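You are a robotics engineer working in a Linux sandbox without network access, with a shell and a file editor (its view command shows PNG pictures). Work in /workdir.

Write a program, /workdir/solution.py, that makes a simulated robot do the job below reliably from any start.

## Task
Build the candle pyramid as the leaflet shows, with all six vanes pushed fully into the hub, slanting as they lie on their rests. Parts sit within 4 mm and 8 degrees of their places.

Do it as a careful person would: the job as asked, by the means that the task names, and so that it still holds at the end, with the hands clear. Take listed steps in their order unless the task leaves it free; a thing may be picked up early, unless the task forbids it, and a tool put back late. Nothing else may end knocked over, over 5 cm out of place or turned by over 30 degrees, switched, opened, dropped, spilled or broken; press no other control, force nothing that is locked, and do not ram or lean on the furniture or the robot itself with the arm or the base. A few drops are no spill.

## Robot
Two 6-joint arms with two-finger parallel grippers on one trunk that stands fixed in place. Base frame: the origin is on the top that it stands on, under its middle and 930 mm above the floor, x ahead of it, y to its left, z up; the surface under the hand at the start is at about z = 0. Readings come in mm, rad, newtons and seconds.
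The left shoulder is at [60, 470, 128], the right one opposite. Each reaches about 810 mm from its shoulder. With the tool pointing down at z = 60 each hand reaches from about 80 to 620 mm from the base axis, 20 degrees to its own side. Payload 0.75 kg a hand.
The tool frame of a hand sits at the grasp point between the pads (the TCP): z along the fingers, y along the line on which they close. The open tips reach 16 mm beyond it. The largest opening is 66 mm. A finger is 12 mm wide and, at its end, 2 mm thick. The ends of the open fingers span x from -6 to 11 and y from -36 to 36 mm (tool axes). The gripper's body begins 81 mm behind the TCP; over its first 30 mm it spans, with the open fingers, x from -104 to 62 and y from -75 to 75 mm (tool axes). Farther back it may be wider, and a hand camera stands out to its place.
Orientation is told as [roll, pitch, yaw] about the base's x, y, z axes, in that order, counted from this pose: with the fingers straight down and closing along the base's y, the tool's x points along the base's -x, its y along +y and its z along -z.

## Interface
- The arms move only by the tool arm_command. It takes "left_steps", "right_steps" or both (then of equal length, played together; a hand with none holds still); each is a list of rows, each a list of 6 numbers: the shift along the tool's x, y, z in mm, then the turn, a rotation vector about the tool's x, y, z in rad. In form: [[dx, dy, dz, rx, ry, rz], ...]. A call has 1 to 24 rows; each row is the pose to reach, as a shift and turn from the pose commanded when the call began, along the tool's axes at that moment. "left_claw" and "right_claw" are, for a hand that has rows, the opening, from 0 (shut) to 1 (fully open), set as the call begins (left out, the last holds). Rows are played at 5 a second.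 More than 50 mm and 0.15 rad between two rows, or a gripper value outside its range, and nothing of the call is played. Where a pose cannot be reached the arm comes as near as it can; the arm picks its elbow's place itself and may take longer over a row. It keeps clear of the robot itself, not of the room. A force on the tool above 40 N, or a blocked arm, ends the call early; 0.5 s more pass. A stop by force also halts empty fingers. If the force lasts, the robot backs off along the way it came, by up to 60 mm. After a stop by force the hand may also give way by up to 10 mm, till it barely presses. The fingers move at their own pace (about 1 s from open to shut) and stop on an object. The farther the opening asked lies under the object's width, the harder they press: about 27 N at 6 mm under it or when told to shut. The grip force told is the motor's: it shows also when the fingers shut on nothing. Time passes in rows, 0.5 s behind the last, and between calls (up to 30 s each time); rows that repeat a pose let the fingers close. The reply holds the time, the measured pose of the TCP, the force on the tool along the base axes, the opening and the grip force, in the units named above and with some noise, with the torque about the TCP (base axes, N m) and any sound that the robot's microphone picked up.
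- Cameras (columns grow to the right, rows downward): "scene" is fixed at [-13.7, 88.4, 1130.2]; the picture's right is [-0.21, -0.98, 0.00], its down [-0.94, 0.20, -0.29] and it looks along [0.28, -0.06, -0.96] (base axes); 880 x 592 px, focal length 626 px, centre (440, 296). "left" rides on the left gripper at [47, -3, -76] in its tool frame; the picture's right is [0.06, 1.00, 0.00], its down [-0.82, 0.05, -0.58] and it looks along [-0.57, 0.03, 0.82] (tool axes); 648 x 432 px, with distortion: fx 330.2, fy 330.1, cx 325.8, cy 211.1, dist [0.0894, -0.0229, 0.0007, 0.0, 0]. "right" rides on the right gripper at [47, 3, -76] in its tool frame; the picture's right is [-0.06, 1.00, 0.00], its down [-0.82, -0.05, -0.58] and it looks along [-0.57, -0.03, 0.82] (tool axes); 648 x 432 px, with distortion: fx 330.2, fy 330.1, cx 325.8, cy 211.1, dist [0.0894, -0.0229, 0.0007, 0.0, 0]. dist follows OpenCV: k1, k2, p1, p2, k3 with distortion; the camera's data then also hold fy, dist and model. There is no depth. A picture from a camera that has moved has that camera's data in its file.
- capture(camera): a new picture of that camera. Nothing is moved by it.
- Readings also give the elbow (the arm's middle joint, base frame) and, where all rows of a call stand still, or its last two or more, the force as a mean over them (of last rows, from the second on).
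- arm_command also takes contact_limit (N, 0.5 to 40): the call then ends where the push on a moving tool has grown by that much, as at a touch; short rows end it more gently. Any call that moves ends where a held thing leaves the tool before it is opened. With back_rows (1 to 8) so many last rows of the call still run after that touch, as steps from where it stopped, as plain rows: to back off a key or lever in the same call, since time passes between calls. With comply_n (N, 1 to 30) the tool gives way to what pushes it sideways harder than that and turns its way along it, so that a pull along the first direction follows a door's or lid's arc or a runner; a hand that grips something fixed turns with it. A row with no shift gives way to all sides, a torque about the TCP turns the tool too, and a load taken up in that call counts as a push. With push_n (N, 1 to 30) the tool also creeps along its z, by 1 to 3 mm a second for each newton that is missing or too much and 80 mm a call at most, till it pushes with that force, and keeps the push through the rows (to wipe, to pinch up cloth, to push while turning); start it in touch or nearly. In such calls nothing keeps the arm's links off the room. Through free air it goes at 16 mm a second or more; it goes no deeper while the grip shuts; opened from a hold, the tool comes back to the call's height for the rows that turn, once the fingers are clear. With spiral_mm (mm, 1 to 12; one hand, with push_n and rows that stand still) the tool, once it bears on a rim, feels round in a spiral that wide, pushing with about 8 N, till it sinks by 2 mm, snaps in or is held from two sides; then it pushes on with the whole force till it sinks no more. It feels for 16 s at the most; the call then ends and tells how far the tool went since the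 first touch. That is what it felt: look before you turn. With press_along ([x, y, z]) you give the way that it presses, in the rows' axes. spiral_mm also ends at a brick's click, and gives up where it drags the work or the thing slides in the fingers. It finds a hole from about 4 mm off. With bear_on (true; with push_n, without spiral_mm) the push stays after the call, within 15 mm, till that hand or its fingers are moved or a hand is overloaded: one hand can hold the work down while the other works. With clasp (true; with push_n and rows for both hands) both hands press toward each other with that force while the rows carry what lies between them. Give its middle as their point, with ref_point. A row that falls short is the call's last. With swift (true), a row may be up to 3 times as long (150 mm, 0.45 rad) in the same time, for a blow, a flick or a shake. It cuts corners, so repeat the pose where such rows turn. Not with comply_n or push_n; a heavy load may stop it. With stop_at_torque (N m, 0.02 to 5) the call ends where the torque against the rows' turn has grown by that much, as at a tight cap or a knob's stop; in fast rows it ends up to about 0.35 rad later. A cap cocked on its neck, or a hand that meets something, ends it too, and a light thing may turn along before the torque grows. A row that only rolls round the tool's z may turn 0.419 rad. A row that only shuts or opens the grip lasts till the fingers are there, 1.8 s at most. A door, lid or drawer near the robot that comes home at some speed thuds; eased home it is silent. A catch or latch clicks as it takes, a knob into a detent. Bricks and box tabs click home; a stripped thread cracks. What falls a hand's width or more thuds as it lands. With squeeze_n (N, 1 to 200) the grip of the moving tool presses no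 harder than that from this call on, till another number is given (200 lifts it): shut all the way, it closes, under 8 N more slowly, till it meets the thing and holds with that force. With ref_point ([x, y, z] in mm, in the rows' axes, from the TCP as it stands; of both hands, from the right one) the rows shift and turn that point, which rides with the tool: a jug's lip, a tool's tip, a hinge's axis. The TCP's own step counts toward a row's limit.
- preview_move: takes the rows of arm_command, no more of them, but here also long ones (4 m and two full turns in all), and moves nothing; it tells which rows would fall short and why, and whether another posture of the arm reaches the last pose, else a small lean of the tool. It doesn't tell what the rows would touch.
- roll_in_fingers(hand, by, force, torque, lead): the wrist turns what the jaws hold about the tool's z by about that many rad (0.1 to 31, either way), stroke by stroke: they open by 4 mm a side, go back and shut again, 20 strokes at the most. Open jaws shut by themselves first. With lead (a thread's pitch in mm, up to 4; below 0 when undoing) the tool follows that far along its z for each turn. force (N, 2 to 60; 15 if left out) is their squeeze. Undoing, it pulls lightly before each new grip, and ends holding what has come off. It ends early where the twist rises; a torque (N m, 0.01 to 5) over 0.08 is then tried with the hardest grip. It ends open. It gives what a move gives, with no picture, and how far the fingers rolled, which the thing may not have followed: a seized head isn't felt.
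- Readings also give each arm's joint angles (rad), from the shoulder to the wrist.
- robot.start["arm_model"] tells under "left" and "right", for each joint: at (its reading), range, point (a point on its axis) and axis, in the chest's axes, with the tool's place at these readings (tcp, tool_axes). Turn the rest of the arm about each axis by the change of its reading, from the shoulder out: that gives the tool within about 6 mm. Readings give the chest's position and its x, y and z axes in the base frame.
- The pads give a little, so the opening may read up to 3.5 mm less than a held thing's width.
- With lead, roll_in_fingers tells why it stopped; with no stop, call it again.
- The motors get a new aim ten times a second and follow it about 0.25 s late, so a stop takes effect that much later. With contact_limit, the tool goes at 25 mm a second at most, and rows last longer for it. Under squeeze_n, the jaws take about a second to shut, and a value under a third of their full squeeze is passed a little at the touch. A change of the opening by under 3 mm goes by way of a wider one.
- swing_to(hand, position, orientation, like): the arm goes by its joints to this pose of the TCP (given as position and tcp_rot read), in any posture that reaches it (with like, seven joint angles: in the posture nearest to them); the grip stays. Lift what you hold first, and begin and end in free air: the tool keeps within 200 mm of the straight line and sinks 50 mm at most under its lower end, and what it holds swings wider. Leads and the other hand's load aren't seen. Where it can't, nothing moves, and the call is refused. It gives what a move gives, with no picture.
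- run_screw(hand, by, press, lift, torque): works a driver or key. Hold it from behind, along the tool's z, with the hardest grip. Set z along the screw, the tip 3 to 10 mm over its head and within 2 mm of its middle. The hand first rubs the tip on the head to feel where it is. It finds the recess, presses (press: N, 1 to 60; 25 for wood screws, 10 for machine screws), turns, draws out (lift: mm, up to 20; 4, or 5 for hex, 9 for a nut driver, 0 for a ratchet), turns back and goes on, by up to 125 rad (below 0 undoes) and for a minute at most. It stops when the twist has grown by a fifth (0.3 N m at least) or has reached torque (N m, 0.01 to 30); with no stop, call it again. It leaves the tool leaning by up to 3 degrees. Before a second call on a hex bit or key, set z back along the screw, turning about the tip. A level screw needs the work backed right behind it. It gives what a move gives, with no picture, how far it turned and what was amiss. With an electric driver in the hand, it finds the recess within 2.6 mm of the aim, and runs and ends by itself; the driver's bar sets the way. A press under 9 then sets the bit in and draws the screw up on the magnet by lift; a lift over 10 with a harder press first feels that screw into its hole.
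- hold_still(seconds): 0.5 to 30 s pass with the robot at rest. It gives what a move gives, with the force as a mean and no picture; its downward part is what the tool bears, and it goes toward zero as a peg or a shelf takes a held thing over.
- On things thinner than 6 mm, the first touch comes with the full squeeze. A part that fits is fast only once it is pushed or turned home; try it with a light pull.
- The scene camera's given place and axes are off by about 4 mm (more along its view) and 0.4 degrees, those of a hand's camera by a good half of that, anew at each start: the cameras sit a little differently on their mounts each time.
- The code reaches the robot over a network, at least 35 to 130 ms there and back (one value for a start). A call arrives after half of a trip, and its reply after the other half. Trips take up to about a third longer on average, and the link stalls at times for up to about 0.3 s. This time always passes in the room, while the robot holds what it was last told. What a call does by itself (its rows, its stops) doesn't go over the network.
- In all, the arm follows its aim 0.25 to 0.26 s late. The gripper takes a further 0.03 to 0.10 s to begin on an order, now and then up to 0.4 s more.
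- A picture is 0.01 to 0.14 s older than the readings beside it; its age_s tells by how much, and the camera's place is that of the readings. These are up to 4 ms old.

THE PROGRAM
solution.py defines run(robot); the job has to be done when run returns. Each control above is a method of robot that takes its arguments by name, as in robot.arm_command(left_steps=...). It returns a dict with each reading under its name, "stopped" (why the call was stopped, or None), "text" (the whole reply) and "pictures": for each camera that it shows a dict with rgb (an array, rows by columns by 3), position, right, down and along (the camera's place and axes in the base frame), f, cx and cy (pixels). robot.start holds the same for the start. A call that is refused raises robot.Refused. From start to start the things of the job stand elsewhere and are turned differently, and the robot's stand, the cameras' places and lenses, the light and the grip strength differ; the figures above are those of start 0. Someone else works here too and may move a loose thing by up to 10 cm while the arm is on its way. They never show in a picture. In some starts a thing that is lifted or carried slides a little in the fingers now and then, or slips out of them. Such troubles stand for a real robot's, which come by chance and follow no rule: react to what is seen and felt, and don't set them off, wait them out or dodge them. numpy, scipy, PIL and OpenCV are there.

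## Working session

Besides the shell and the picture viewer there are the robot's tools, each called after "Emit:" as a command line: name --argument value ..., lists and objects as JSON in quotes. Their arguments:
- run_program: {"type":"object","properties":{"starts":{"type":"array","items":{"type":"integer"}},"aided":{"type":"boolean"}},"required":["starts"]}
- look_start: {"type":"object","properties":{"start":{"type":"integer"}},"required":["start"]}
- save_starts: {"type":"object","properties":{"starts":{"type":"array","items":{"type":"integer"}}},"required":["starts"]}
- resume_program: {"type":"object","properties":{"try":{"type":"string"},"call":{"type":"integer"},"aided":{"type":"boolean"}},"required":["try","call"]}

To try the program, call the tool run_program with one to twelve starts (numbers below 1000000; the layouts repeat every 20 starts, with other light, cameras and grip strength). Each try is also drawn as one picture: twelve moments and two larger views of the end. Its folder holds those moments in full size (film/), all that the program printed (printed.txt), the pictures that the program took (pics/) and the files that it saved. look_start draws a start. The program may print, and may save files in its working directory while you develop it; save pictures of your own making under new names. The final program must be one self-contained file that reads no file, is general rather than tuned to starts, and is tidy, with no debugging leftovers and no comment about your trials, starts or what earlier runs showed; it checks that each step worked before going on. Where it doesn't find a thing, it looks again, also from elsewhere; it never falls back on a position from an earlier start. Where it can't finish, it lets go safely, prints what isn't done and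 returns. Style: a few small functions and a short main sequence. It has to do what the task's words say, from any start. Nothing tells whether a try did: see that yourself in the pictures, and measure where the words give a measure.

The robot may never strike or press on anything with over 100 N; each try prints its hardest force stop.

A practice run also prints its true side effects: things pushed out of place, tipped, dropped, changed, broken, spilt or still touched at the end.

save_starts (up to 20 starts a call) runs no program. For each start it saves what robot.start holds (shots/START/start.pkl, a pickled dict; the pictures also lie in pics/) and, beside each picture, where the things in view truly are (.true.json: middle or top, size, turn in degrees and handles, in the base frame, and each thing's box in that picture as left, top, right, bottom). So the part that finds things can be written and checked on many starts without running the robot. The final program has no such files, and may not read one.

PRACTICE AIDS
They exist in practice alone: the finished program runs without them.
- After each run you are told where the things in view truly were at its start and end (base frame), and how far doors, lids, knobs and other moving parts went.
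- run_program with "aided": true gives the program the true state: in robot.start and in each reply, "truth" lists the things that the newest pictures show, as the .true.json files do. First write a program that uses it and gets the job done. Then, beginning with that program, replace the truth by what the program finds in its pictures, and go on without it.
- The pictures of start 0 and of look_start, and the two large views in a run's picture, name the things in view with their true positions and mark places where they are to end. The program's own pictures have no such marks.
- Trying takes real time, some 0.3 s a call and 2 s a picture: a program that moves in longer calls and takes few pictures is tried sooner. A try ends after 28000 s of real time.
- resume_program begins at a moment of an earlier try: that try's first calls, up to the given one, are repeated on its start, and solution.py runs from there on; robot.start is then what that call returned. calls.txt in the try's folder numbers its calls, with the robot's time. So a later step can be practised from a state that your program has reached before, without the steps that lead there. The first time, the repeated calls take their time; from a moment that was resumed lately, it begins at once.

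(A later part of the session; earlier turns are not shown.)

Emit:
run_program --starts '[16,17]'

```text
start 16: the program crashed; ended at 663 s after 447 calls; force stops 0; side effects: none; picture: runs/013_start16/film.png
truly, at the start (base frame, mm): green turntable middle [121.0, 88.0, 79.0], turned -8.0 degrees; carol singer middle [400.0, -253.0, 42.0], turned 32.0 degrees; carol singer middle [399.0, -172.0, 42.0], turned 118.0 degrees; carol singer middle [229.0, -364.0, 30.0], turned -30.0 degrees; turned pillar middle [220.0, 385.0, 81.0], turned -90.0 degrees; turned pillar middle [280.0, 385.0, 81.0], turned -90.0 degrees; turned pillar middle [340.0, 385.0, 81.0], turned -90.0 degrees; turned pillar middle [400.0, 385.0, 81.0], turned -90.0 degrees; roof cross middle [422.0, 255.0, 18.0], turned -45.0 degrees; vane hub middle [385.0, -384.0, 20.0], turned 160.0 degrees; pyramid vane middle [209.0, -145.0, 30.0], turned -91.0 degrees; pyramid vane middle [209.0, -277.0, 30.0], turned -91.0 degrees; pyramid vane middle [279.0, -145.0, 30.0], turned -91.0 degrees; pyramid vane middle [279.0, -277.0, 30.0], turned -91.0 degrees; pyramid vane middle [349.0, -145.0, 30.0], turned -91.0 degrees; pyramid vane middle [349.0, -277.0, 30.0], turned -91.0 degrees
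truly, at the end (base frame, mm): green turntable middle [313.0, 31.0, 103.0], turned 47.0 degrees; carol singer middle [239.0, 4.0, 42.0], turned -10.0 degrees; carol singer middle [332.0, 94.0, 42.0], turned 80.0 degrees; carol singer middle [381.0, 32.0, 42.0], turned 176.0 degrees; turned pillar middle [372.0, -30.0, 87.0], turned -2.0 degrees; turned pillar middle [374.0, 90.0, 87.0], turned -93.0 degrees; turned pillar middle [252.0, -29.0, 87.0], turned 165.0 degrees; turned pillar middle [254.0, 91.0, 87.0], turned 164.0 degrees; roof cross middle [313.0, 31.0, 148.0], turned -46.0 degrees; vane hub middle [313.0, 31.0, 186.0], turned -52.0 degrees; pyramid vane middle [209.0, -146.0, 30.0], turned -90.0 degrees; pyramid vane middle [222.0, -117.0, 34.0], turned 53.0 degrees; pyramid vane middle [279.0, -145.0, 30.0], turned -91.0 degrees; pyramid vane middle [370.0, -29.0, 158.0], turned -53.0 degrees; pyramid vane middle [349.0, -145.0, 30.0], turned -91.0 degrees; pyramid vane middle [201.0, 98.0, 17.0], turned -109.0 degrees
]
  gripped 6.8
   hover 12 ahead 12.2 aside [ 0.01  1.08 -0.06] nudge [ 0.11 -0.76  0.04] F [ -4.6 -15.1  -4.4]
 look92 c433 t647 r 0.8mm 0.08d l 1.8mm 0.30d marks 0.52/206 | vane 0.77/219 d1.5,1.0 [-35.3   1.4 177.2] tilt0.9 yaw-179.9 | hub 0.42/112 d0.8,8.4 [  0.3  -0.8 166.7] tilt0.2 yaw-172.4 cpu0.9
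   hover 4 ahead 4.2 aside [ 0.21 -1.59 -0.22] nudge [0.12 0.38 0.19] F [ -3.6 -13.7  -3.6]
 look93 c436 t651 r 0.4mm 0.05d l 0.2mm 0.04d marks 0.54/219 | vane 0.75/204 d0.4,0.9 [-25.8  -5.7 177.5] tilt1.1 yaw-172.8 | hub 0.33/73 d0.6,0.2 [ -0.   -1.  167.1] tilt0.2 yaw-172.3 cpu0.7
   hover -4 ahead -2.5 aside [-0.14  1.04 -0.7 ] nudge [ 0.22 -0.35  0.69] F [ -5.3 -13.5  -4.6]
   pushed: ahead -12.7 [-0.18  1.34  0.12] [ -4.8 -13.   -4.5] 7.0
   pushed: ahead -15.3 [-0.24  1.77  0.48] [-4.4 -9.8 -1.1] 7.0
 look94 c441 t657 r 0.3mm 0.06d l 0.3mm 0.05d marks 0.52/199 | vane 0.92/204 d0.1,0.1 [ -6.9   0.1 178.4] tilt0.5 yaw-171.6 | hub 0.18/36 d0.3,3.9 [ -0.1  -1.3 167. ] tilt0.5 yaw-168.4 cpu0.8
   seen [-1.62 -2.87  0.32  0.01 -0.01 -0.06]
 look95 c447 t662 r 0.7mm 0.03d l 0.3mm 0.06d marks 0.50/165 | vane 0.10/26 d2.4,1.8 [ -7.5  -2.2 179.2] tilt1.7 yaw-173.1 cpu0.6
   let go [-0.57 -0.77  1.09 -0.01 -0.02 -0.08]
== state before vane call 447 t662
 grasp vane [-100. -130.   30.] tilt0.0 yaw-90.0 None cost inf cpu0.0
no grasp for the vane
 grasp vane [-100. -130.   30.] tilt0.0 yaw-90.0 None cost inf cpu0.0
no grasp for the vane
 grasp vane [-100. -130.   30.] tilt0.0 yaw-90.0 None cost inf cpu0.0
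no grasp for the vane
Traceback (most recent call last):
  File "solution.py", line 1661, in run
    if not RESUME: return _run(robot)
                          ~~~~^^^^^^^
  File "solution.py", line 1570, in run
    build(bench)
    ~~~~~^^^^^^^
  File "solution.py", line 1564, in build
    fit_part(bench, arm, part, place_for(bench, part))
    ~~~~~~~~^^^^^^^^^^^^^^^^^^^^^^^^^^^^^^^^^^^^^^^^^^
  File "solution.py", line 1656, in fit_part
    save_state(bench,'before '+[x for x in a if isinstance(x,Part)][0].kind.name); return _fp(bench,*a,**k)
                                                                                          ~~~^^^^^^^^^^^^^^
  File "solution.py", line 1530, in fit_part
    raise Failed('gave up')
<run_path>.Failed: gave up

start 17: the program crashed; ended at 208 s after 141 calls; force stops 0; side effects: none; picture: runs/013_start17/film.png
truly, at the start (base frame, mm): green turntable middle [240.0, 245.0, 94.0], turned -90.0 degrees; carol singer middle [442.0, -8.0, 42.0], turned -49.0 degrees; carol singer middle [260.0, -384.0, 30.0], turned -173.0 degrees; carol singer middle [402.0, -212.0, 42.0], turned 157.0 degrees; turned pillar middle [220.0, 385.0, 81.0], turned -90.0 degrees; turned pillar middle [280.0, 385.0, 81.0], turned -90.0 degrees; turned pillar middle [340.0, 385.0, 81.0], turned -90.0 degrees; turned pillar middle [400.0, 385.0, 81.0], turned -90.0 degrees; roof cross middle [422.0, 255.0, 18.0], turned -45.0 degrees; vane hub middle [133.0, -205.0, 20.0], turned -20.0 degrees; pyramid vane middle [209.0, -145.0, 30.0], turned -91.0 degrees; pyramid vane middle [209.0, -277.0, 30.0], turned -91.0 degrees; pyramid vane middle [279.0, -145.0, 30.0], turned -91.0 degrees; pyramid vane middle [279.0, -277.0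, 30.0], turned -91.0 degrees; pyramid vane middle [349.0, -145.0, 30.0], turned -91.0 degrees; pyramid vane middle [349.0, -277.0, 30.0], turned -91.0 degrees
truly, at the end (base frame, mm): green turntable middle [310.0, 40.0, 103.0], turned -48.0 degrees; carol singer middle [442.0, -8.0, 42.0], turned -49.0 degrees; carol singer middle [238.0, 202.0, 22.0], turned -95.0 degrees; carol singer middle [368.0, -23.0, 41.0], turned -109.0 degrees; turned pillar middle [220.0, 385.0, 81.0], turned -90.0 degrees; turned pillar middle [280.0, 385.0, 81.0], turned -90.0 degrees; turned pillar middle [340.0, 385.0, 81.0], turned -90.0 degrees; turned pillar middle [400.0, 385.0, 81.0], turned -90.0 degrees; roof cross middle [422.0, 255.0, 18.0], turned -45.0 degrees; vane hub middle [133.0, -205.0, 20.0], turned -20.0 degrees; pyramid vane middle [209.0, -145.0, 30.0], turned -91.0 degrees; pyramid vane middle [209.0, -277.0, 30.0], turned -91.0 degrees; pyramid vane middle [279.0, -145.0, 30.0], turned -91.0 degrees; pyramid vane middle [279.0, -277.0, 30.0], turned -91.0 degrees; pyramid vane middle [349.0, -145.0, 30.0], turned -91.0 degrees; pyramid vane middle [349.0, -277.0, 30.0], turned -91.0 degrees
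 24.4] tilt0.2 yaw-103.0 cpu0.9
   hover 4 ahead 4.4 aside [-0.81 -0.02 -0.  ] nudge [ 0.78 -0.64 -0.82] F [-0.3  1.3  3.1]
 look31 c126 t189 r 0.6mm 0.13d l 0.5mm 0.08d marks 0.85/454 | singer 0.64/212 d0.3,0.4 [-29.1  26.6  52.2] tilt0.7 yaw107.3 | turntable 0.58/443 d0.2,1.8 [-0.3  0.2 24.4] tilt0.2 yaw-104.9 cpu0.8
   hover -4 ahead -1.4 aside [ 0.02  1.97 -0.  ] nudge [ 0.77 -2.02 -0.82] F [0.1 3.2 5.4]
   hover -4 ahead -1.8 aside [-0.28  0.89 -0.  ] nudge [ 0.96 -2.64 -0.82] F [-0.1  4.7  6.5]
   pushed: ahead -2.2 [1.11 2.35 0.  ] [-0.1  8.6 10.8] 18.9
   pushed: ahead -2.3 [1.59 3.29 0.  ] [-0.8  4.5 10.8] 18.9
 look32 c132 t198 r 0.5mm 0.14d l 0.8mm 0.13d marks 0.86/448 | singer 0.66/216 d0.4,0.9 [-25.9  30.1  45.9] tilt1.0 yaw105.5 | turntable 0.27/198 d1.0,4.5 [-0.2  0.5 23.5] tilt2.7 yaw-101.3 cpu0.8
   seen [ 2.35 -4.33  9.82 -0.   -0.06 -0.06]
 look33 c138 t203 r 0.5mm 0.04d l 0.5mm 0.06d marks 0.87/606 | singer 0.08/27 d3.9,1.3 [-27.1  30.4  49.3] tilt2.3 yaw105.6 cpu0.6
   let go [ 2.88 -3.39 13.19 -0.02 -0.07 -0.06]
 look34 c139 t203 l 0.1mm 0.01d marks 0.85/331 cpu0.2
== state before singer call 139 t203
 look35 c141 t208 r 1.0mm 0.20d marks 0.68/252 cpu0.2
 identify singer True [131.1 -49.3  13.5] tilt0.2 yaw-0.0 cpu0.7
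 grasp singer [131.1 -49.3  13.5] tilt0.2 yaw-0.0 None cost inf cpu1.3
no grasp for the singer
 grasp singer [131.1 -49.3  13.5] tilt0.2 yaw-0.0 None cost inf cpu1.2
no grasp for the singer
 grasp singer [131.1 -49.3  13.5] tilt0.2 yaw-0.0 None cost inf cpu1.3
no grasp for the singer
Traceback (most recent call last):
  File "solution.py", line 1661, in run
    if not RESUME: return _run(robot)
                          ~~~~^^^^^^^
  File "solution.py", line 1570, in run
    build(bench)
    ~~~~~^^^^^^^
  File "solution.py", line 1564, in build
    fit_part(bench, arm, part, place_for(bench, part))
    ~~~~~~~~^^^^^^^^^^^^^^^^^^^^^^^^^^^^^^^^^^^^^^^^^^
  File "solution.py", line 1656, in fit_part
    save_state(bench,'before '+[x for x in a if isinstance(x,Part)][0].kind.name); return _fp(bench,*a,**k)
                                                                                          ~~~^^^^^^^^^^^^^^
  File "solution.py", line 1530, in fit_part
    raise Failed('gave up')
<run_path>.Failed: gave up
```

```bash
cd /workdir; cat > dev/brief.sh <<'E'
#!/bin/sh
# brief.sh RUN from to : compact log
sed -e 's/ cpu[0-9.]*//' -e 's/  */ /g' -e 's/\[ /[/g' -e 's/ \]/]/g' -e 's/ [lr] [0-9.]*mm [0-9.]*d//g' /workdir/runs/$1/printed.txt | grep -v -e 'close in' | sed -n "$2,$3p" | cut -c1-190
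E
chmod +x dev/brief.sh; dev/brief.sh 013_start16 11 75
```

```text
== state before turntable call 35 t52
 look11 c37 t57 marks 0.77/155
 identify turntable True [-188.8 48.1 0.6] tilt0.5 yaw-7.7
 grasp turntable [-188.8 48.1 0.6] tilt0.5 yaw-7.7 az-158 lean24 dn cost 0.3
 look12 c39 t61 marks 0.68/159 | turntable 0.69/597 d0.5,0.2 [-189.1 48. 0.2] tilt0.3 yaw-7.7
 gripped 5.0
 hover 12 ahead 10.5 aside [0.91 0.42 0.] nudge [-0.64 -0.3 1.06] F [-0.1 -1.5 3.5]
 look13 c49 t79 marks 0.83/574 | turntable 0.79/700 d1.5,0.5 [2.4 0.1 46.2] tilt0.7 yaw44.7
 hover 4 ahead 4.1 aside [-0.35 -0.11 0.] nudge [-0.39 -0.22 1.02] F [-0.6 -1.1 2.7]
 look14 c52 t82 marks 0.85/580 | turntable 0.84/780 d0.1,0.0 [-0.2 -0.6 40.1] tilt0.3 yaw44.7
 hover -4 ahead -3.6 aside [0.54 0.57 0.] nudge [-0.77 -0.62 1.02] F [0.8 -1.8 1.7]
 pushed: ahead -11.5 [0.67 -1.12 0.] [3.2 -3.4 7.4] 5.0
 pushed: ahead -11.4 [0.63 -4.04 0.] [4. -3.9 11.2] 5.0
 look15 c57 t88 marks 0.85/638 | turntable 0.81/758 d4.5,2.4 [0.4 0.1 24.9] tilt1.3 yaw45.2
 seen [0.35 -0.28 0.54 0.02 -0.02 0.]
 look16 c63 t93 marks 0.82/629 | turntable 0.84/781 d1.4,1.7 [0.3 -0.1 24.6] tilt0.0 yaw45.5
 let go [0.12 -0.32 0.16 0. -0. 0.01]
 look17 c64 t93 marks 0.88/366
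== state before singer call 64 t93
 look18 c66 t98 marks 0.58/190
 identify singer True [91.7 -294. 14.8] tilt0.3 yaw0.0
 grasp singer [91.7 -294. 14.8] tilt0.3 yaw0.0 az-30 lean35 dn cost 0.4
 look19 c69 t107 marks 0.71/356 | singer 0.90/302 d3.5,0.7 [89.7 -293.1 12.1] tilt0.4 yaw-0.0
 gripped 18.4
 hover 12 ahead 11.4 aside [-0.36 -0.2 0.] nudge [0.25 0.14 0.4] F [0.6 -0.6 3.]
 look20 c79 t121 marks 0.92/618 | singer 0.65/203 d0.9,0.4 [-9.5 -37.2 59.2] tilt0.6 yaw60.4 | turntable 0.67/586 d0.1,0.7 [0.4 -0.2 24.5] tilt0.2 yaw14.9
 hover 4 ahead 3.9 aside [0.33 0.6 0.] nudge [0.02 -0.28 0.45] F [0.8 2.2 4.1]
 look21 c82 t125 marks 0.90/605 | singer 0.64/185 d0.1,0.2 [-8.8 -36.1 51.3] tilt0.2 yaw59.9 | turntable 0.66/560 d0.1,0.5 [0.3 -0.2 24.5] tilt0.2 yaw14.4
 hover -4 ahead -0.8 aside [-0.53 0.86 -0.] nudge [0.39 -0.89 0.45] F [0.3 0.8 7.3]
 hover -4 ahead -1.4 aside [-0.23 -0.06 -0.] nudge [0.55 -0.84 0.45] F [1.2 0.5 5.6]
 hover 4 ahead 4.0 aside [-0.04 -0.69 -0.] nudge [0.58 -0.36 0.47] F [1.5 1.4 3.5]
 look22 c87 t133 marks 0.91/627 | singer 0.69/213 d0.1,0.1 [-9.7 -37.2 51.8] tilt0.1 yaw59.0 | turntable 0.64/551 d0.2,0.1 [0.1 -0.3 24.5] tilt0.2 yaw14.2
 hover -4 ahead -1.3 aside [-0.18 0.48 -0.] nudge [0.71 -0.7 0.47] F [0.6 0.4 6.]
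 hover -4 ahead -1.4 aside [0.74 -0.49 0.] nudge [0.19 -0.35 0.47] F [-0.1 0. 6.9]
 hover 4 ahead 4.3 aside [-0.61 0.17 -0.] nudge [0.62 -0.47 0.28] F [1.7 1.1 4.3]
 look23 c92 t141 marks 0.90/627 | singer 0.64/194 d0.2,0.3 [-10.4 -36.1 51.6] tilt0.4 yaw59.1 | turntable 0.62/512 d0.1,1.7 [0.1 -0.3 24.5] tilt0.2 yaw12.6
 hover -4 ahead -1.4 aside [-0.7 1.21 -0.] nudge [1.1 -1.32 0.28] F [0.9 0.4 7.6]
 hover -4 ahead 0.8 aside [0.81 0.09 0.] nudge [0.54 -1.38 0.28] F [0.3 0.5 7.8]
 hover 4 ahead 3.0 aside [-1.98 -0.45 -0.01] nudge [1.93 -1.06 1.] F [0.2 0.8 2.6]
 look24 c97 t149 marks 0.91/644 | singer 0.66/194 d2.2,0.4 [-13. -37.1 48.5] tilt0.2 yaw57.5 | turntable 0.64/544 d0.1,1.9 [0. -0.3 24.5] tilt0.1 yaw14.5
 hover -4 ahead -1.3 aside [2.59 -0.1 0.01] nudge [0.11 -0.99 1.] F [-0.5 -1.1 6.7]
 hover -4 ahead -1.2 aside [0.03 0.25 0.] nudge [0.09 -1.17 1.] F [0.3 -0.5 6.2]
the singer does not go into its hole
 hover 12 ahead 11.4 aside [-1.52 -0.16 -0.] nudge [1.06 0.11 0.42] F [0.6 0.1 3.7]
 look25 c104 t159 marks 0.89/620 | singer 0.68/182 d0.2,0.0 [-11.5 -36.5 59.] tilt0.3 yaw59.7 | turntable 0.72/522 d0.1,0.5 [0.1 -0.2 24.5] tilt0.1 yaw14.0
 hover 4 ahead 3.8 aside [0.22 1.35 0.] nudge [0.91 -0.83 0.59] F [0.2 0.5 3.2]
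 look26 c107 t162 marks 0.88/613 | singer 0.66/178 d0.2,0.2 [-10. -34.8 51.4] tilt0.2 yaw59.3 | turntable 0.71/506 d0.1,3.7 [0. -0.2 24.5] tilt0.1 yaw17.7
 hover -4 ahead -1.2 aside [-0.06 1.45 -0.] nudge [0.95 -1.84 0.59] F [1. 0.6 5.9]
 hover -4 ahead -1.6 aside [-0.47 -0.12 -0.] nudge [1.28 -1.76 0.59] F [0.7 -0.1 6.5]
 hover 4 ahead 4.0 aside [0.57 -1.77 0.] nudge [0.88 -0.52 0.58] F [1.1 0.2 4.3]
 look27 c112 t170 marks 0.87/585 | singer 0.69/174 d0.2,0.2 [-7.2 -38.7 51.7] tilt0.3 yaw62.7 | turntable 0.72/531 d0.1,0.3 [0.1 -0.1 24.5] tilt0.2 yaw17.4
 hover -4 ahead -1.0 aside [0.88 0.5 0.] nudge [0.27 -0.87 0.58] F [1. 0.1 5.8]
 hover -4 ahead -1.7 aside [-0.25 -0.8 -0.] nudge [0.44 -0.32 0.58] F [0.9 0.4 6.2]
 pushed: ahead -1.6 [1.02 1.48 0.] [-1.6 -3.4 11.3] 18.4
 pushed: ahead -1.7 [2.86 3.53 0.01] [-1.7 -2.7 12.7] 18.4
 look28 c118 t179 marks 0.84/559 | singer 0.60/150 d2.2,1.3 [-6.6 -34.3 47.] tilt0.6 yaw62.6 | turntable 0.59/375 d0.3,3.6 [0.4 -0.1 24.4] tilt3.5 yaw18.3
 seen [4.5 0.8 10.33 -0. 0.05 -0.01]
 look29 c124 t185 marks 0.88/692 | singer 0.82/216 d1.6,0.6 [-5.9 -32.5 48.5] tilt0.5 yaw62.6
 let go [6.51 1. 11.67 0. 0.06 -0.01]
 look30 c125 t185 marks 0.84/395
== state before singer call 125 t185
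 look31 c127 t191 marks 0.83/266
 identify singer True [88.4 -212.1 11.4] tilt1.2 yaw0.0
 grasp singer [88.4 -212.1 11.4] tilt1.2 yaw0.0 az-76 lean34 dn cost 0.4
 look32 c129 t195 marks 0.78/484 | singer 0.91/306 d0.6,0.3 [88.4 -211.9 12.] tilt0.9 yaw0.0
```

View /workdir/runs/013_start16/film.png

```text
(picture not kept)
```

```bash
cd /workdir && ls && wc -l src/*.py dev/*.py && cat src/c_model.py
```

```text
__pycache__
bak
dev
pics
runs
shots
solution.py
src
start0
    83 src/a_geom.py
   197 src/b_shape.py
   137 src/c_model.py
   256 src/d_fit.py
   190 src/e_arm.py
   108 src/f_parts.py
   173 src/g_bench.py
   206 src/h_plan.py
   149 src/i_hands.py
    71 src/j_job.py
     8 dev/a_ctl.py
    13 dev/base0.py
    73 dev/debug.py
     4 dev/dump.py
     3 dev/dv.py
    25 dev/e_ctl.py
    28 dev/e_fric.py
    56 dev/fake.py
    20 dev/kin0.py
    14 dev/mont.py
    34 dev/p1.py
     1 dev/params.py
    16 dev/plot.py
    56 dev/pmodel.py
    14 dev/replay.py
    11 dev/state.py
    23 dev/t1.py
    15 dev/t10.py
    18 dev/t11.py
    18 dev/t12.py
    24 dev/t13.py
    23 dev/t14.py
    23 dev/t2.py
    38 dev/t3.py
    12 dev/t4.py
    13 dev/t5.py
    26 dev/t6.py
    18 dev/t7.py
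    14 dev/t8.py
    22 dev/t9.py
    18 dev/tools.py
  2251 total


# ---------------------------------------------------------------- the kit (origin: the table under the base's middle)

MAT_TOP, BASE_TOP, BEARING_TOP = 12.0, 32.0, 36.0
MAT_X, MAT_Y = (-150, 215), (-375, 375)
PILLAR_LENGTH, PILLAR_PEG = 132.0, 11.0
SHAFT_LENGTH, DISC_TOP = 157.0, 23.4
SINGER_PEG, CROSS_THICKNESS = 9.0, 12.0
HUB_FLAT, SOCKET_HEIGHT = 22.0, 11.0
PILLAR_HOLES = [85 * level(rad(a)) for a in (-45, 45, -135, 135)]
SINGER_HOLES = [38 * level(rad(a)) + DISC_TOP * Z for a in (0, 120, 240)]
PILLAR_RACK = [pose([x, 345, 15]) for x in (-90, -30, 30, 90)]
VANE_RESTS = [pose([x, y, 30], rot(-np.pi / 2 * Z)) for y in (-262, -130) for x in (-100, -30, 40)]
CROSS_REST = pose([112, 215, MAT_TOP], rot(np.pi / 4 * Z))


def room_shape():
    """The table, and the space that the leaflet, the wall and the carton take up."""
    s = Shape().box('table', (-360, 480), (-900, 900), (-40, 0), edges=False)
    s.block('unknown', [(x, y, z) for x, z in ((250, 0), (375, 290), (430, 290), (430, 0)) for y in (-275, 225)])
    s.box('unknown', (430, 500), (-900, 900), (0, 900), edges=False)
    return s.box('unknown', (-400, 430), (-900, -598), (0, 215), edges=False)


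def lamp_shape():
    return Shape().box('unknown', (-270, 430), (262, 570), (535, 850), edges=False)


def mat_shape():
    s = Shape().box('mat', MAT_X, MAT_Y, (0, MAT_TOP - 1))
    s.box('mat', np.add(MAT_X, (1.5, -1.5)), np.add(MAT_Y, (1.5, -1.5)), (0, MAT_TOP), edges=False)
    return s.box('paper', (-146.2, -132), (-65.2, 65.2), (MAT_TOP, MAT_TOP + 0.1))


def racks_shape():
    s = Shape().box('pine', (-110, 110), (330, 360), (MAT_TOP, 26))
    s.box('pine', (-100, -40), (175, 235), (MAT_TOP, 28)).hole(-70, 205, 28, 3.2, 'knot')
    s.box('pine', (115, 145), (-270, -110), (MAT_TOP, 24))
    for y in (-130, -190, -250):
        s.hole(130, y, 24, 4.4, 'knot')
    for rest in VANE_RESTS:
        T = shifted(rest, -rest[2, 3] * Z)
        s.box('pine', (2.5, 12), (-8, 8), (MAT_TOP, 26), T)
        for ys in ((-8, -5), (5, 8)):
            s.box('pine', (2.5, 12), ys, (26, 28), T)
        s.box('pine', (85.5, 95), (-23, -19.2), (MAT_TOP, 23.3), T)
        s.box('pine', (85.5, 95), (3.5, 11.9), (MAT_TOP, 33), T)
    return s


def base_shape():
    s = Shape().lathe('walnut', [(105, MAT_TOP), (105, BASE_TOP)])
    s.lathe('brass', [(16, BASE_TOP), (16, BEARING_TOP)]).hole(0, 0, BEARING_TOP, 3.1)
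    for k, hole in enumerate(PILLAR_HOLES):
        ring = 88 * level(k * np.pi / 2)
        s.lathe('brass', [(10, BASE_TOP), (10, 41)], pose(ring)).hole(*ring[:2], 41, 6.8)
        s.hole(*hole[:2], BASE_TOP, 6.1)
    return s


def turntable_shape():
    s = Shape().lathe('green', [(56, 15), (56, DISC_TOP)]).lathe('steel', [(1, 0), (2.9, 3), (2.9, 15)])
    s.lathe('steel', [(2.9, DISC_TOP), (2.9, SHAFT_LENGTH - 2.6), (0.6, SHAFT_LENGTH)])
    for hole in SINGER_HOLES:
        s.hole(*hole, 4.2)
    return s


def singer_shape():
    s = Shape().lathe('pine', [(2.5, 0), (4, 1.5), (4, SINGER_PEG)])
    s.lathe('red', [(9.5, SINGER_PEG), (9.6, 27), (9.1, 33), (4.5, 41.4)])
    s.lathe('pine', [(4.5, 41.4), (6.5, 42.4), (6.5, 45.4), (5.5, 51)])
    return s.lathe('black', [(9.4, 51), (9.4, 51.8), (5.6, 51.8), (5.6, 60)])


def pillar_shape():
    half = [(4.3, 0), (6, 2), (6, PILLAR_PEG), (10, PILLAR_PEG), (10, 21), (6.9, 26.1), (10.1, 31.4), (10.1, 35.4),
            (6.9, 41.1), (10, 44.7)]
    return Shape().lathe('pine', half + [(r, PILLAR_LENGTH - z) for r, z in half[::-1]])


def cross_shape():
    s = Shape()
    bar = [(100, 7), (94, 13), (-94, 13), (-100, 7), (-100, -7), (-94, -13), (94, -13), (100, -7)]
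    for k in range(2):
        s.prism('walnut', bar, 0, CROSS_THICKNESS, turn(k * np.pi / 2 * Z))
    for k in range(4):
        s.hole(*85 * level(k * np.pi / 2)[:2], CROSS_THICKNESS, 6.3)
    s.hole(0, 0, CROSS_THICKNESS, 3.5)
    return s


def hub_shape():
    corners = [HUB_FLAT / np.cos(np.pi / 6) * level(rad(a))[:2] for a in range(30, 360, 60)]
    s = Shape().prism('red', corners, 0, 22).lathe('red', [(7.7, 22), (7.7, 37.3), (5, 40)])
    for k in range(6):
        s.box('socket', (SOCKET_HEIGHT - 4.1, SOCKET_HEIGHT + 4.1), (-4.3, 4.3), (HUB_FLAT - 0.02, HUB_FLAT + 0.02),
              turn(k * np.pi / 3 * Z) @ turn(-np.pi / 2 * Y))
    return s


def vane_shape():
    blade = [(36, -9), (98, -20), (110, -13), (110, 13), (98, 20), (36, 9)]
    return Shape().box('pine', (0, 42), (-4, 4), (-3.8, 3.8)).prism('pine', blade, -1.1, 1.1, turn(rad(30) * X))


# ---------------------------------------------------------------- the robot's body

def stand_shape():
    s = Shape().lathe('unknown', [(48, 0), (48, 100)])
    s.lathe('unknown', [(24, 100), (24, 500)], turn(-0.2 * Y))
    for y in (-470, 470):
        s.lathe('robot', [(105, 0), (105, 15), (65, 15), (65, 130)], pose([60, y, 0]))
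    return s


def finger_shape(side):
    """A finger, from its inner face; only the edges that show sharply are given."""
    c = np.array([(8.2, 0, 16), (-1.85, 0, 16), (8.2, 1.5, 16), (-1.85, 1.5, 16),
                  (22.5, 7, -55), (-27.3, 7, -55), (22.5, 32.6, -55), (-27.3, 32.6, -55)]) * [1, side, 1]
    s = Shape().block('robot', c)
    for a, b in ((0, 1), (1, 5), (2, 6)):
        s.line(c[a], c[b])
    s.corners = np.vstack([c[:4] + (c[4:] - c[:4]) * share for share in np.linspace(0, 1, 18)])
    s.lathe('robot', [(9.6, 7), (9.6, 30)], pose([15.5, 0, -47]) @ turn(-side * np.pi / 2 * X), edges=False)
    return s.box('robot', (-27, 23), (7 * side, 30 * side), (-68, -55), edges=False)


def gripper_shape():
    s = Shape().box('robot', (-27, 22), (-75, 75), (-105, -68)).box('robot', (22, 62), (-13, 13), (-98, -66))
    s.box('robot', (-107, -55), (-27, 27), (-147, -99)).box('robot', (-55, 25), (-24, 24), (-150, -105))
    return s.box('robot', (-32, 34), (-31, 31), (-215, -150))


def link_shape():
    return Shape().box('robot', (-28, 28), (-32, 32), (-25, 325))
```

```bash
cd /workdir && cat src/i_hands.py src/j_job.py
```

```text
# ---------------------------------------------------------------- taking a part and putting it in

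def examine(bench, arm, part):
    """Look at a roughly known part from close by, and from a second side if need be; returns the views."""
    views, azimuth = [], None
    for dip in (60, 50):
        points = part.middle() + np.array([0 * Z, 12 * X, -12 * X, 12 * Y, -12 * Y])
        go(bench, arm, viewpoint(bench, arm, points, 140 + 1.6 * part.kind.radius, dip, across=azimuth))
        part.sure = False
        views += look(bench, [arm]).views
        azimuth = heading(arm.camera.T[:3, 2] @ arm.hand.T[:3, :3].T)
        if identify(bench, views, part):
            return views
        part.found = True
    part.found = False
    raise Failed(f'the {part.kind.name} is not where it was seen')


def close_in(arm, T):
    """Take the open fingers to a grasp, making up for what the arm falls short by."""
    nudge = np.zeros(3)
    for back, tolerance in ((14, 0), (0, 1.8), (0, 2.2), (0, 0)):
        arm.move(shifted(backed(T, back), nudge), 8.0)
        miss = apply(arm.tool(), PAD) - apply(backed(T, back), PAD)
        print('   close in', miss)
        if norm(miss) < tolerance:
            break
        nudge -= 0.7 * miss


def pick(bench, arm, part, place):
    views = [] if part.sure else examine(bench, arm, part)
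    grip, _ = choose_grasp(bench, arm, part, place)
    if grip is None:
        raise Failed(f'no grasp for the {part.kind.name}')
    go(bench, arm, backed(part.T @ grip, 55))
    if not borne_out(look(bench, [arm], {part: part.spread(2.5, 4)}, views), part):
        part.sure = False
        raise Failed(f'the {part.kind.name} is not as it was seen')
    arm.grip(part.kind.width + 14)
    close_in(arm, part.T @ grip)
    arm.grip(0)
    part.sure = False
    if abs(arm.width + 1.0 - part.kind.width) > 3.5:
        width = arm.width
        let_go(arm, part)
        raise Failed(f'the fingers shut to {width:.1f} mm on the {part.kind.name}')
    part.ride(arm.hand)
    part.T[1, 3] -= apply(part.T, apply(grip, PAD))[1]
    arm.held = part
    up = part.world()[:3, 2] if part.world()[2, 2] > 0.85 else Z
    arm.move(shifted(arm.tool(), 18 * up + 17 * Z), 12.0)


def let_go(arm, part):
    """Ease the arm, open the fingers and draw them back."""
    arm.ease()
    if arm.held:
        part.ride(None)
    arm.held = None
    arm.grip(part.kind.width + 12)
    arm.move(backed(arm.tool(), 45), 20.0)
    arm.grip(FULL_OPENING)


class Insertion:
    """One hand puts its part in a place while the other hand's camera watches from the side."""

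    def __init__(self, bench, arm, place):
        self.bench, self.arm, self.watcher, self.part, self.place = bench, arm, bench.other(arm), arm.held, place
        self.seat, _ = choose_place(bench, arm, self.part, inv(self.part.T), place, arm.q, {})
        if self.seat is None:
            raise Failed(f'no way to put the {self.part.kind.name} in')
        self.nudge = np.zeros(3)

    def goal(self):
        return self.place.poses[self.seat]

    def way(self):
        return self.goal()[:3, :3] @ self.place.way

    def tool_at(self, distance):
        """The tool's pose when the part's tip is this far in front of the hole."""
        return self.place.before(self.goal(), distance) @ inv(self.part.T)

    def miss(self):
        """How far the part's tip is in front of the hole, and by how much it is off the hole's axis."""
        off = self.part.world()[:3, 3] - self.goal()[:3, 3]
        return -off @ self.way() - self.place.depth, off - self.way() * (off @ self.way())

    def line_up(self):
        bench, arm = self.bench, self.arm
        poses = (self.tool_at(-self.place.depth), backed(self.tool_at(-self.place.depth), 45), self.tool_at(45))
        avoid = arm.bodies + [b for T in poses for b in ghost(arm, T, self.part.kind.width + 12)]
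        points = np.array([self.place.before(self.goal(), distance)[:3, 3] for distance in (1, 10, 25, 40)])
        across = heading(poses[0][:3, 2])
        go(bench, self.watcher, viewpoint(bench, self.watcher, points, 190, 35, across=across, avoid=avoid))
        go(bench, arm, self.tool_at(35))
        self.hover(12)
        self.measure(2, 4)

    def measure(self, shift, tilt):
        """See how the part sits in the fingers, and how its holder stands."""
        part, holder = self.part, self.place.holder
        doubts = {part: part.spread(shift, tilt, apply(inv(part.T), PAD))}
        if isinstance(holder, Part):
            doubts[holder] = holder.spread(0.4, [0.5, 0.5, 5])
        if not borne_out(look(self.bench, [self.arm, self.watcher], doubts), part):
            raise Failed(f'the {part.kind.name} was not seen in the fingers')

    def hover(self, distance):
        """Run up to this distance from the hole, and learn from the miss; returns the miss."""
        self.arm.run_up(shifted(self.tool_at(distance), self.nudge), self.way())
        ahead, aside = self.miss()
        self.nudge += 0.7 * (self.way() * (ahead - distance) * (distance > 0) - aside)
        print('   hover', distance, 'ahead %.1f' % ahead, 'aside', aside, 'nudge', self.nudge, 'F', self.arm.force)
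        return ahead, norm(aside)

    def enter(self):
        """Bring the tip into the hole, looking again whenever it lands on the rim."""
        for attempt in range(8):
            if attempt % 2 == 0:
                self.hover(4)
                self.measure(0.7, 1.5)
            if self.hover(-4)[0] < -1.6:
                return
        raise Failed(f'the {self.part.kind.name} does not go into its hole')

    def push_home(self):
        for beyond in (2, 6):
            self.arm.move(shifted(self.tool_at(-self.place.depth - beyond), self.nudge), 4.0)
            print('   pushed: ahead %.1f' % self.miss()[0], self.miss()[1], self.arm.force, self.arm.width)


def put_in(bench, arm, part, place):
    job = Insertion(bench, arm, place)
    job.line_up()
    job.enter()
    job.push_home()
    job.measure(1.5, 3)
    print('   seen', offset(job.goal(), part.world()))
    let_go(arm, part)
    look(bench, [arm, job.watcher], {part: part.spread(1.5, 2)})
    print('   let go', offset(job.goal(), part.world()))
    part.sure = part.fitted = True
    if part.kind is SINGER or part.kind is VANE:
        part.ride(place.holder)


# ---------------------------------------------------------------- the job

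def survey(bench):
    """Find the mat and the loose parts, and learn where the hands truly are."""
    find_mat(bench)
    for arm in bench.arms:
        park(bench, arm)
    find_mat(bench)
    spot_lost(bench, scene_view(bench))
    for arm in bench.arms:
        side = np.sign(arm.shoulder[1, 3])
        calibrate_camera(bench.robot, arm)
        for x, y, distance, dip, azimuth in ((0, 150, 350, 60, 60), (60, 200, 300, 55, 0), (0, 80, 280, 40, 80),
                                             (-60, 220, 300, 60, 130), (30, 260, 300, 75, 50)):
            points = np.array([[x, y * side, 30.0]])
            go(bench, arm, viewpoint(bench, arm, points, distance, dip, rad(-side * azimuth)))
            spot_lost(bench, look(bench, [arm]).views[0])
        park(bench, arm)


def fit_part(bench, arm, part, place):
    for attempt in range(3):
        try:
            if not arm.held:
                pick(bench, arm, part, place)
            return put_in(bench, arm, part, place)
        except Failed as problem:
            print(problem)
    raise Failed('gave up')


def free_seats(holder, seats, parts):
    """The seats on a holder that none of the fitted parts has taken."""
    return [T for T in seats
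            if all(norm(apply(holder.world() @ T, p.kind.middle) - p.middle()) > 25 for p in parts if p.fitted)]


def place_for(bench, part):
    base, turntable, hub = bench.base, bench.turntable, bench.hub
    if part.kind is TURNTABLE:
        return Place(base, turned_about(pose(24.4 * Z), 24), 11.6)
    if part.kind is SINGER:
        holes = free_seats(turntable, [pose(hole - SINGER_PEG * Z) for hole in SINGER_HOLES], bench.singers)
        return Place(turntable, [T for hole in holes for T in turned_about(hole, 24)], SINGER_PEG)
    if part.kind is PILLAR:
        holes = free_seats(base, [pose(hole + 21 * Z) for hole in PILLAR_HOLES], bench.pillars)
        return Place(base, turned_about(holes[0], 24), PILLAR_PEG)
    if part.kind is CROSS:
        return Place(base, turned_about(pose(142 * Z, rot(np.pi / 4 * Z)), 4), 24.4 + SHAFT_LENGTH - 142)
    if part.kind is HUB:
        return Place(base, turned_about(pose(165 * Z), 24), 24.4 + SHAFT_LENGTH - 165)
    sockets = [T @ pose([HUB_FLAT - 14, 0, SOCKET_HEIGHT]) for T in turned_about(pose(), 6)]
    return Place(hub, free_seats(hub, sockets, bench.vanes), 14, -X)


def build(bench):
    left, right = bench.arms
    for part in [bench.turntable, *bench.singers, *bench.pillars, bench.cross, bench.hub, *bench.vanes]:
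        if not part.fitted:
            arm = left if part.kind in (TURNTABLE, PILLAR, CROSS) else right
            if part.kind is SINGER:
                turn_to_match(look(bench, [left]).views, bench.turntable, range(-60, 60, 3))
            fit_part(bench, arm, part, place_for(bench, part))


def run(robot):
    bench = Bench(robot)
    survey(bench)
    build(bench)
```

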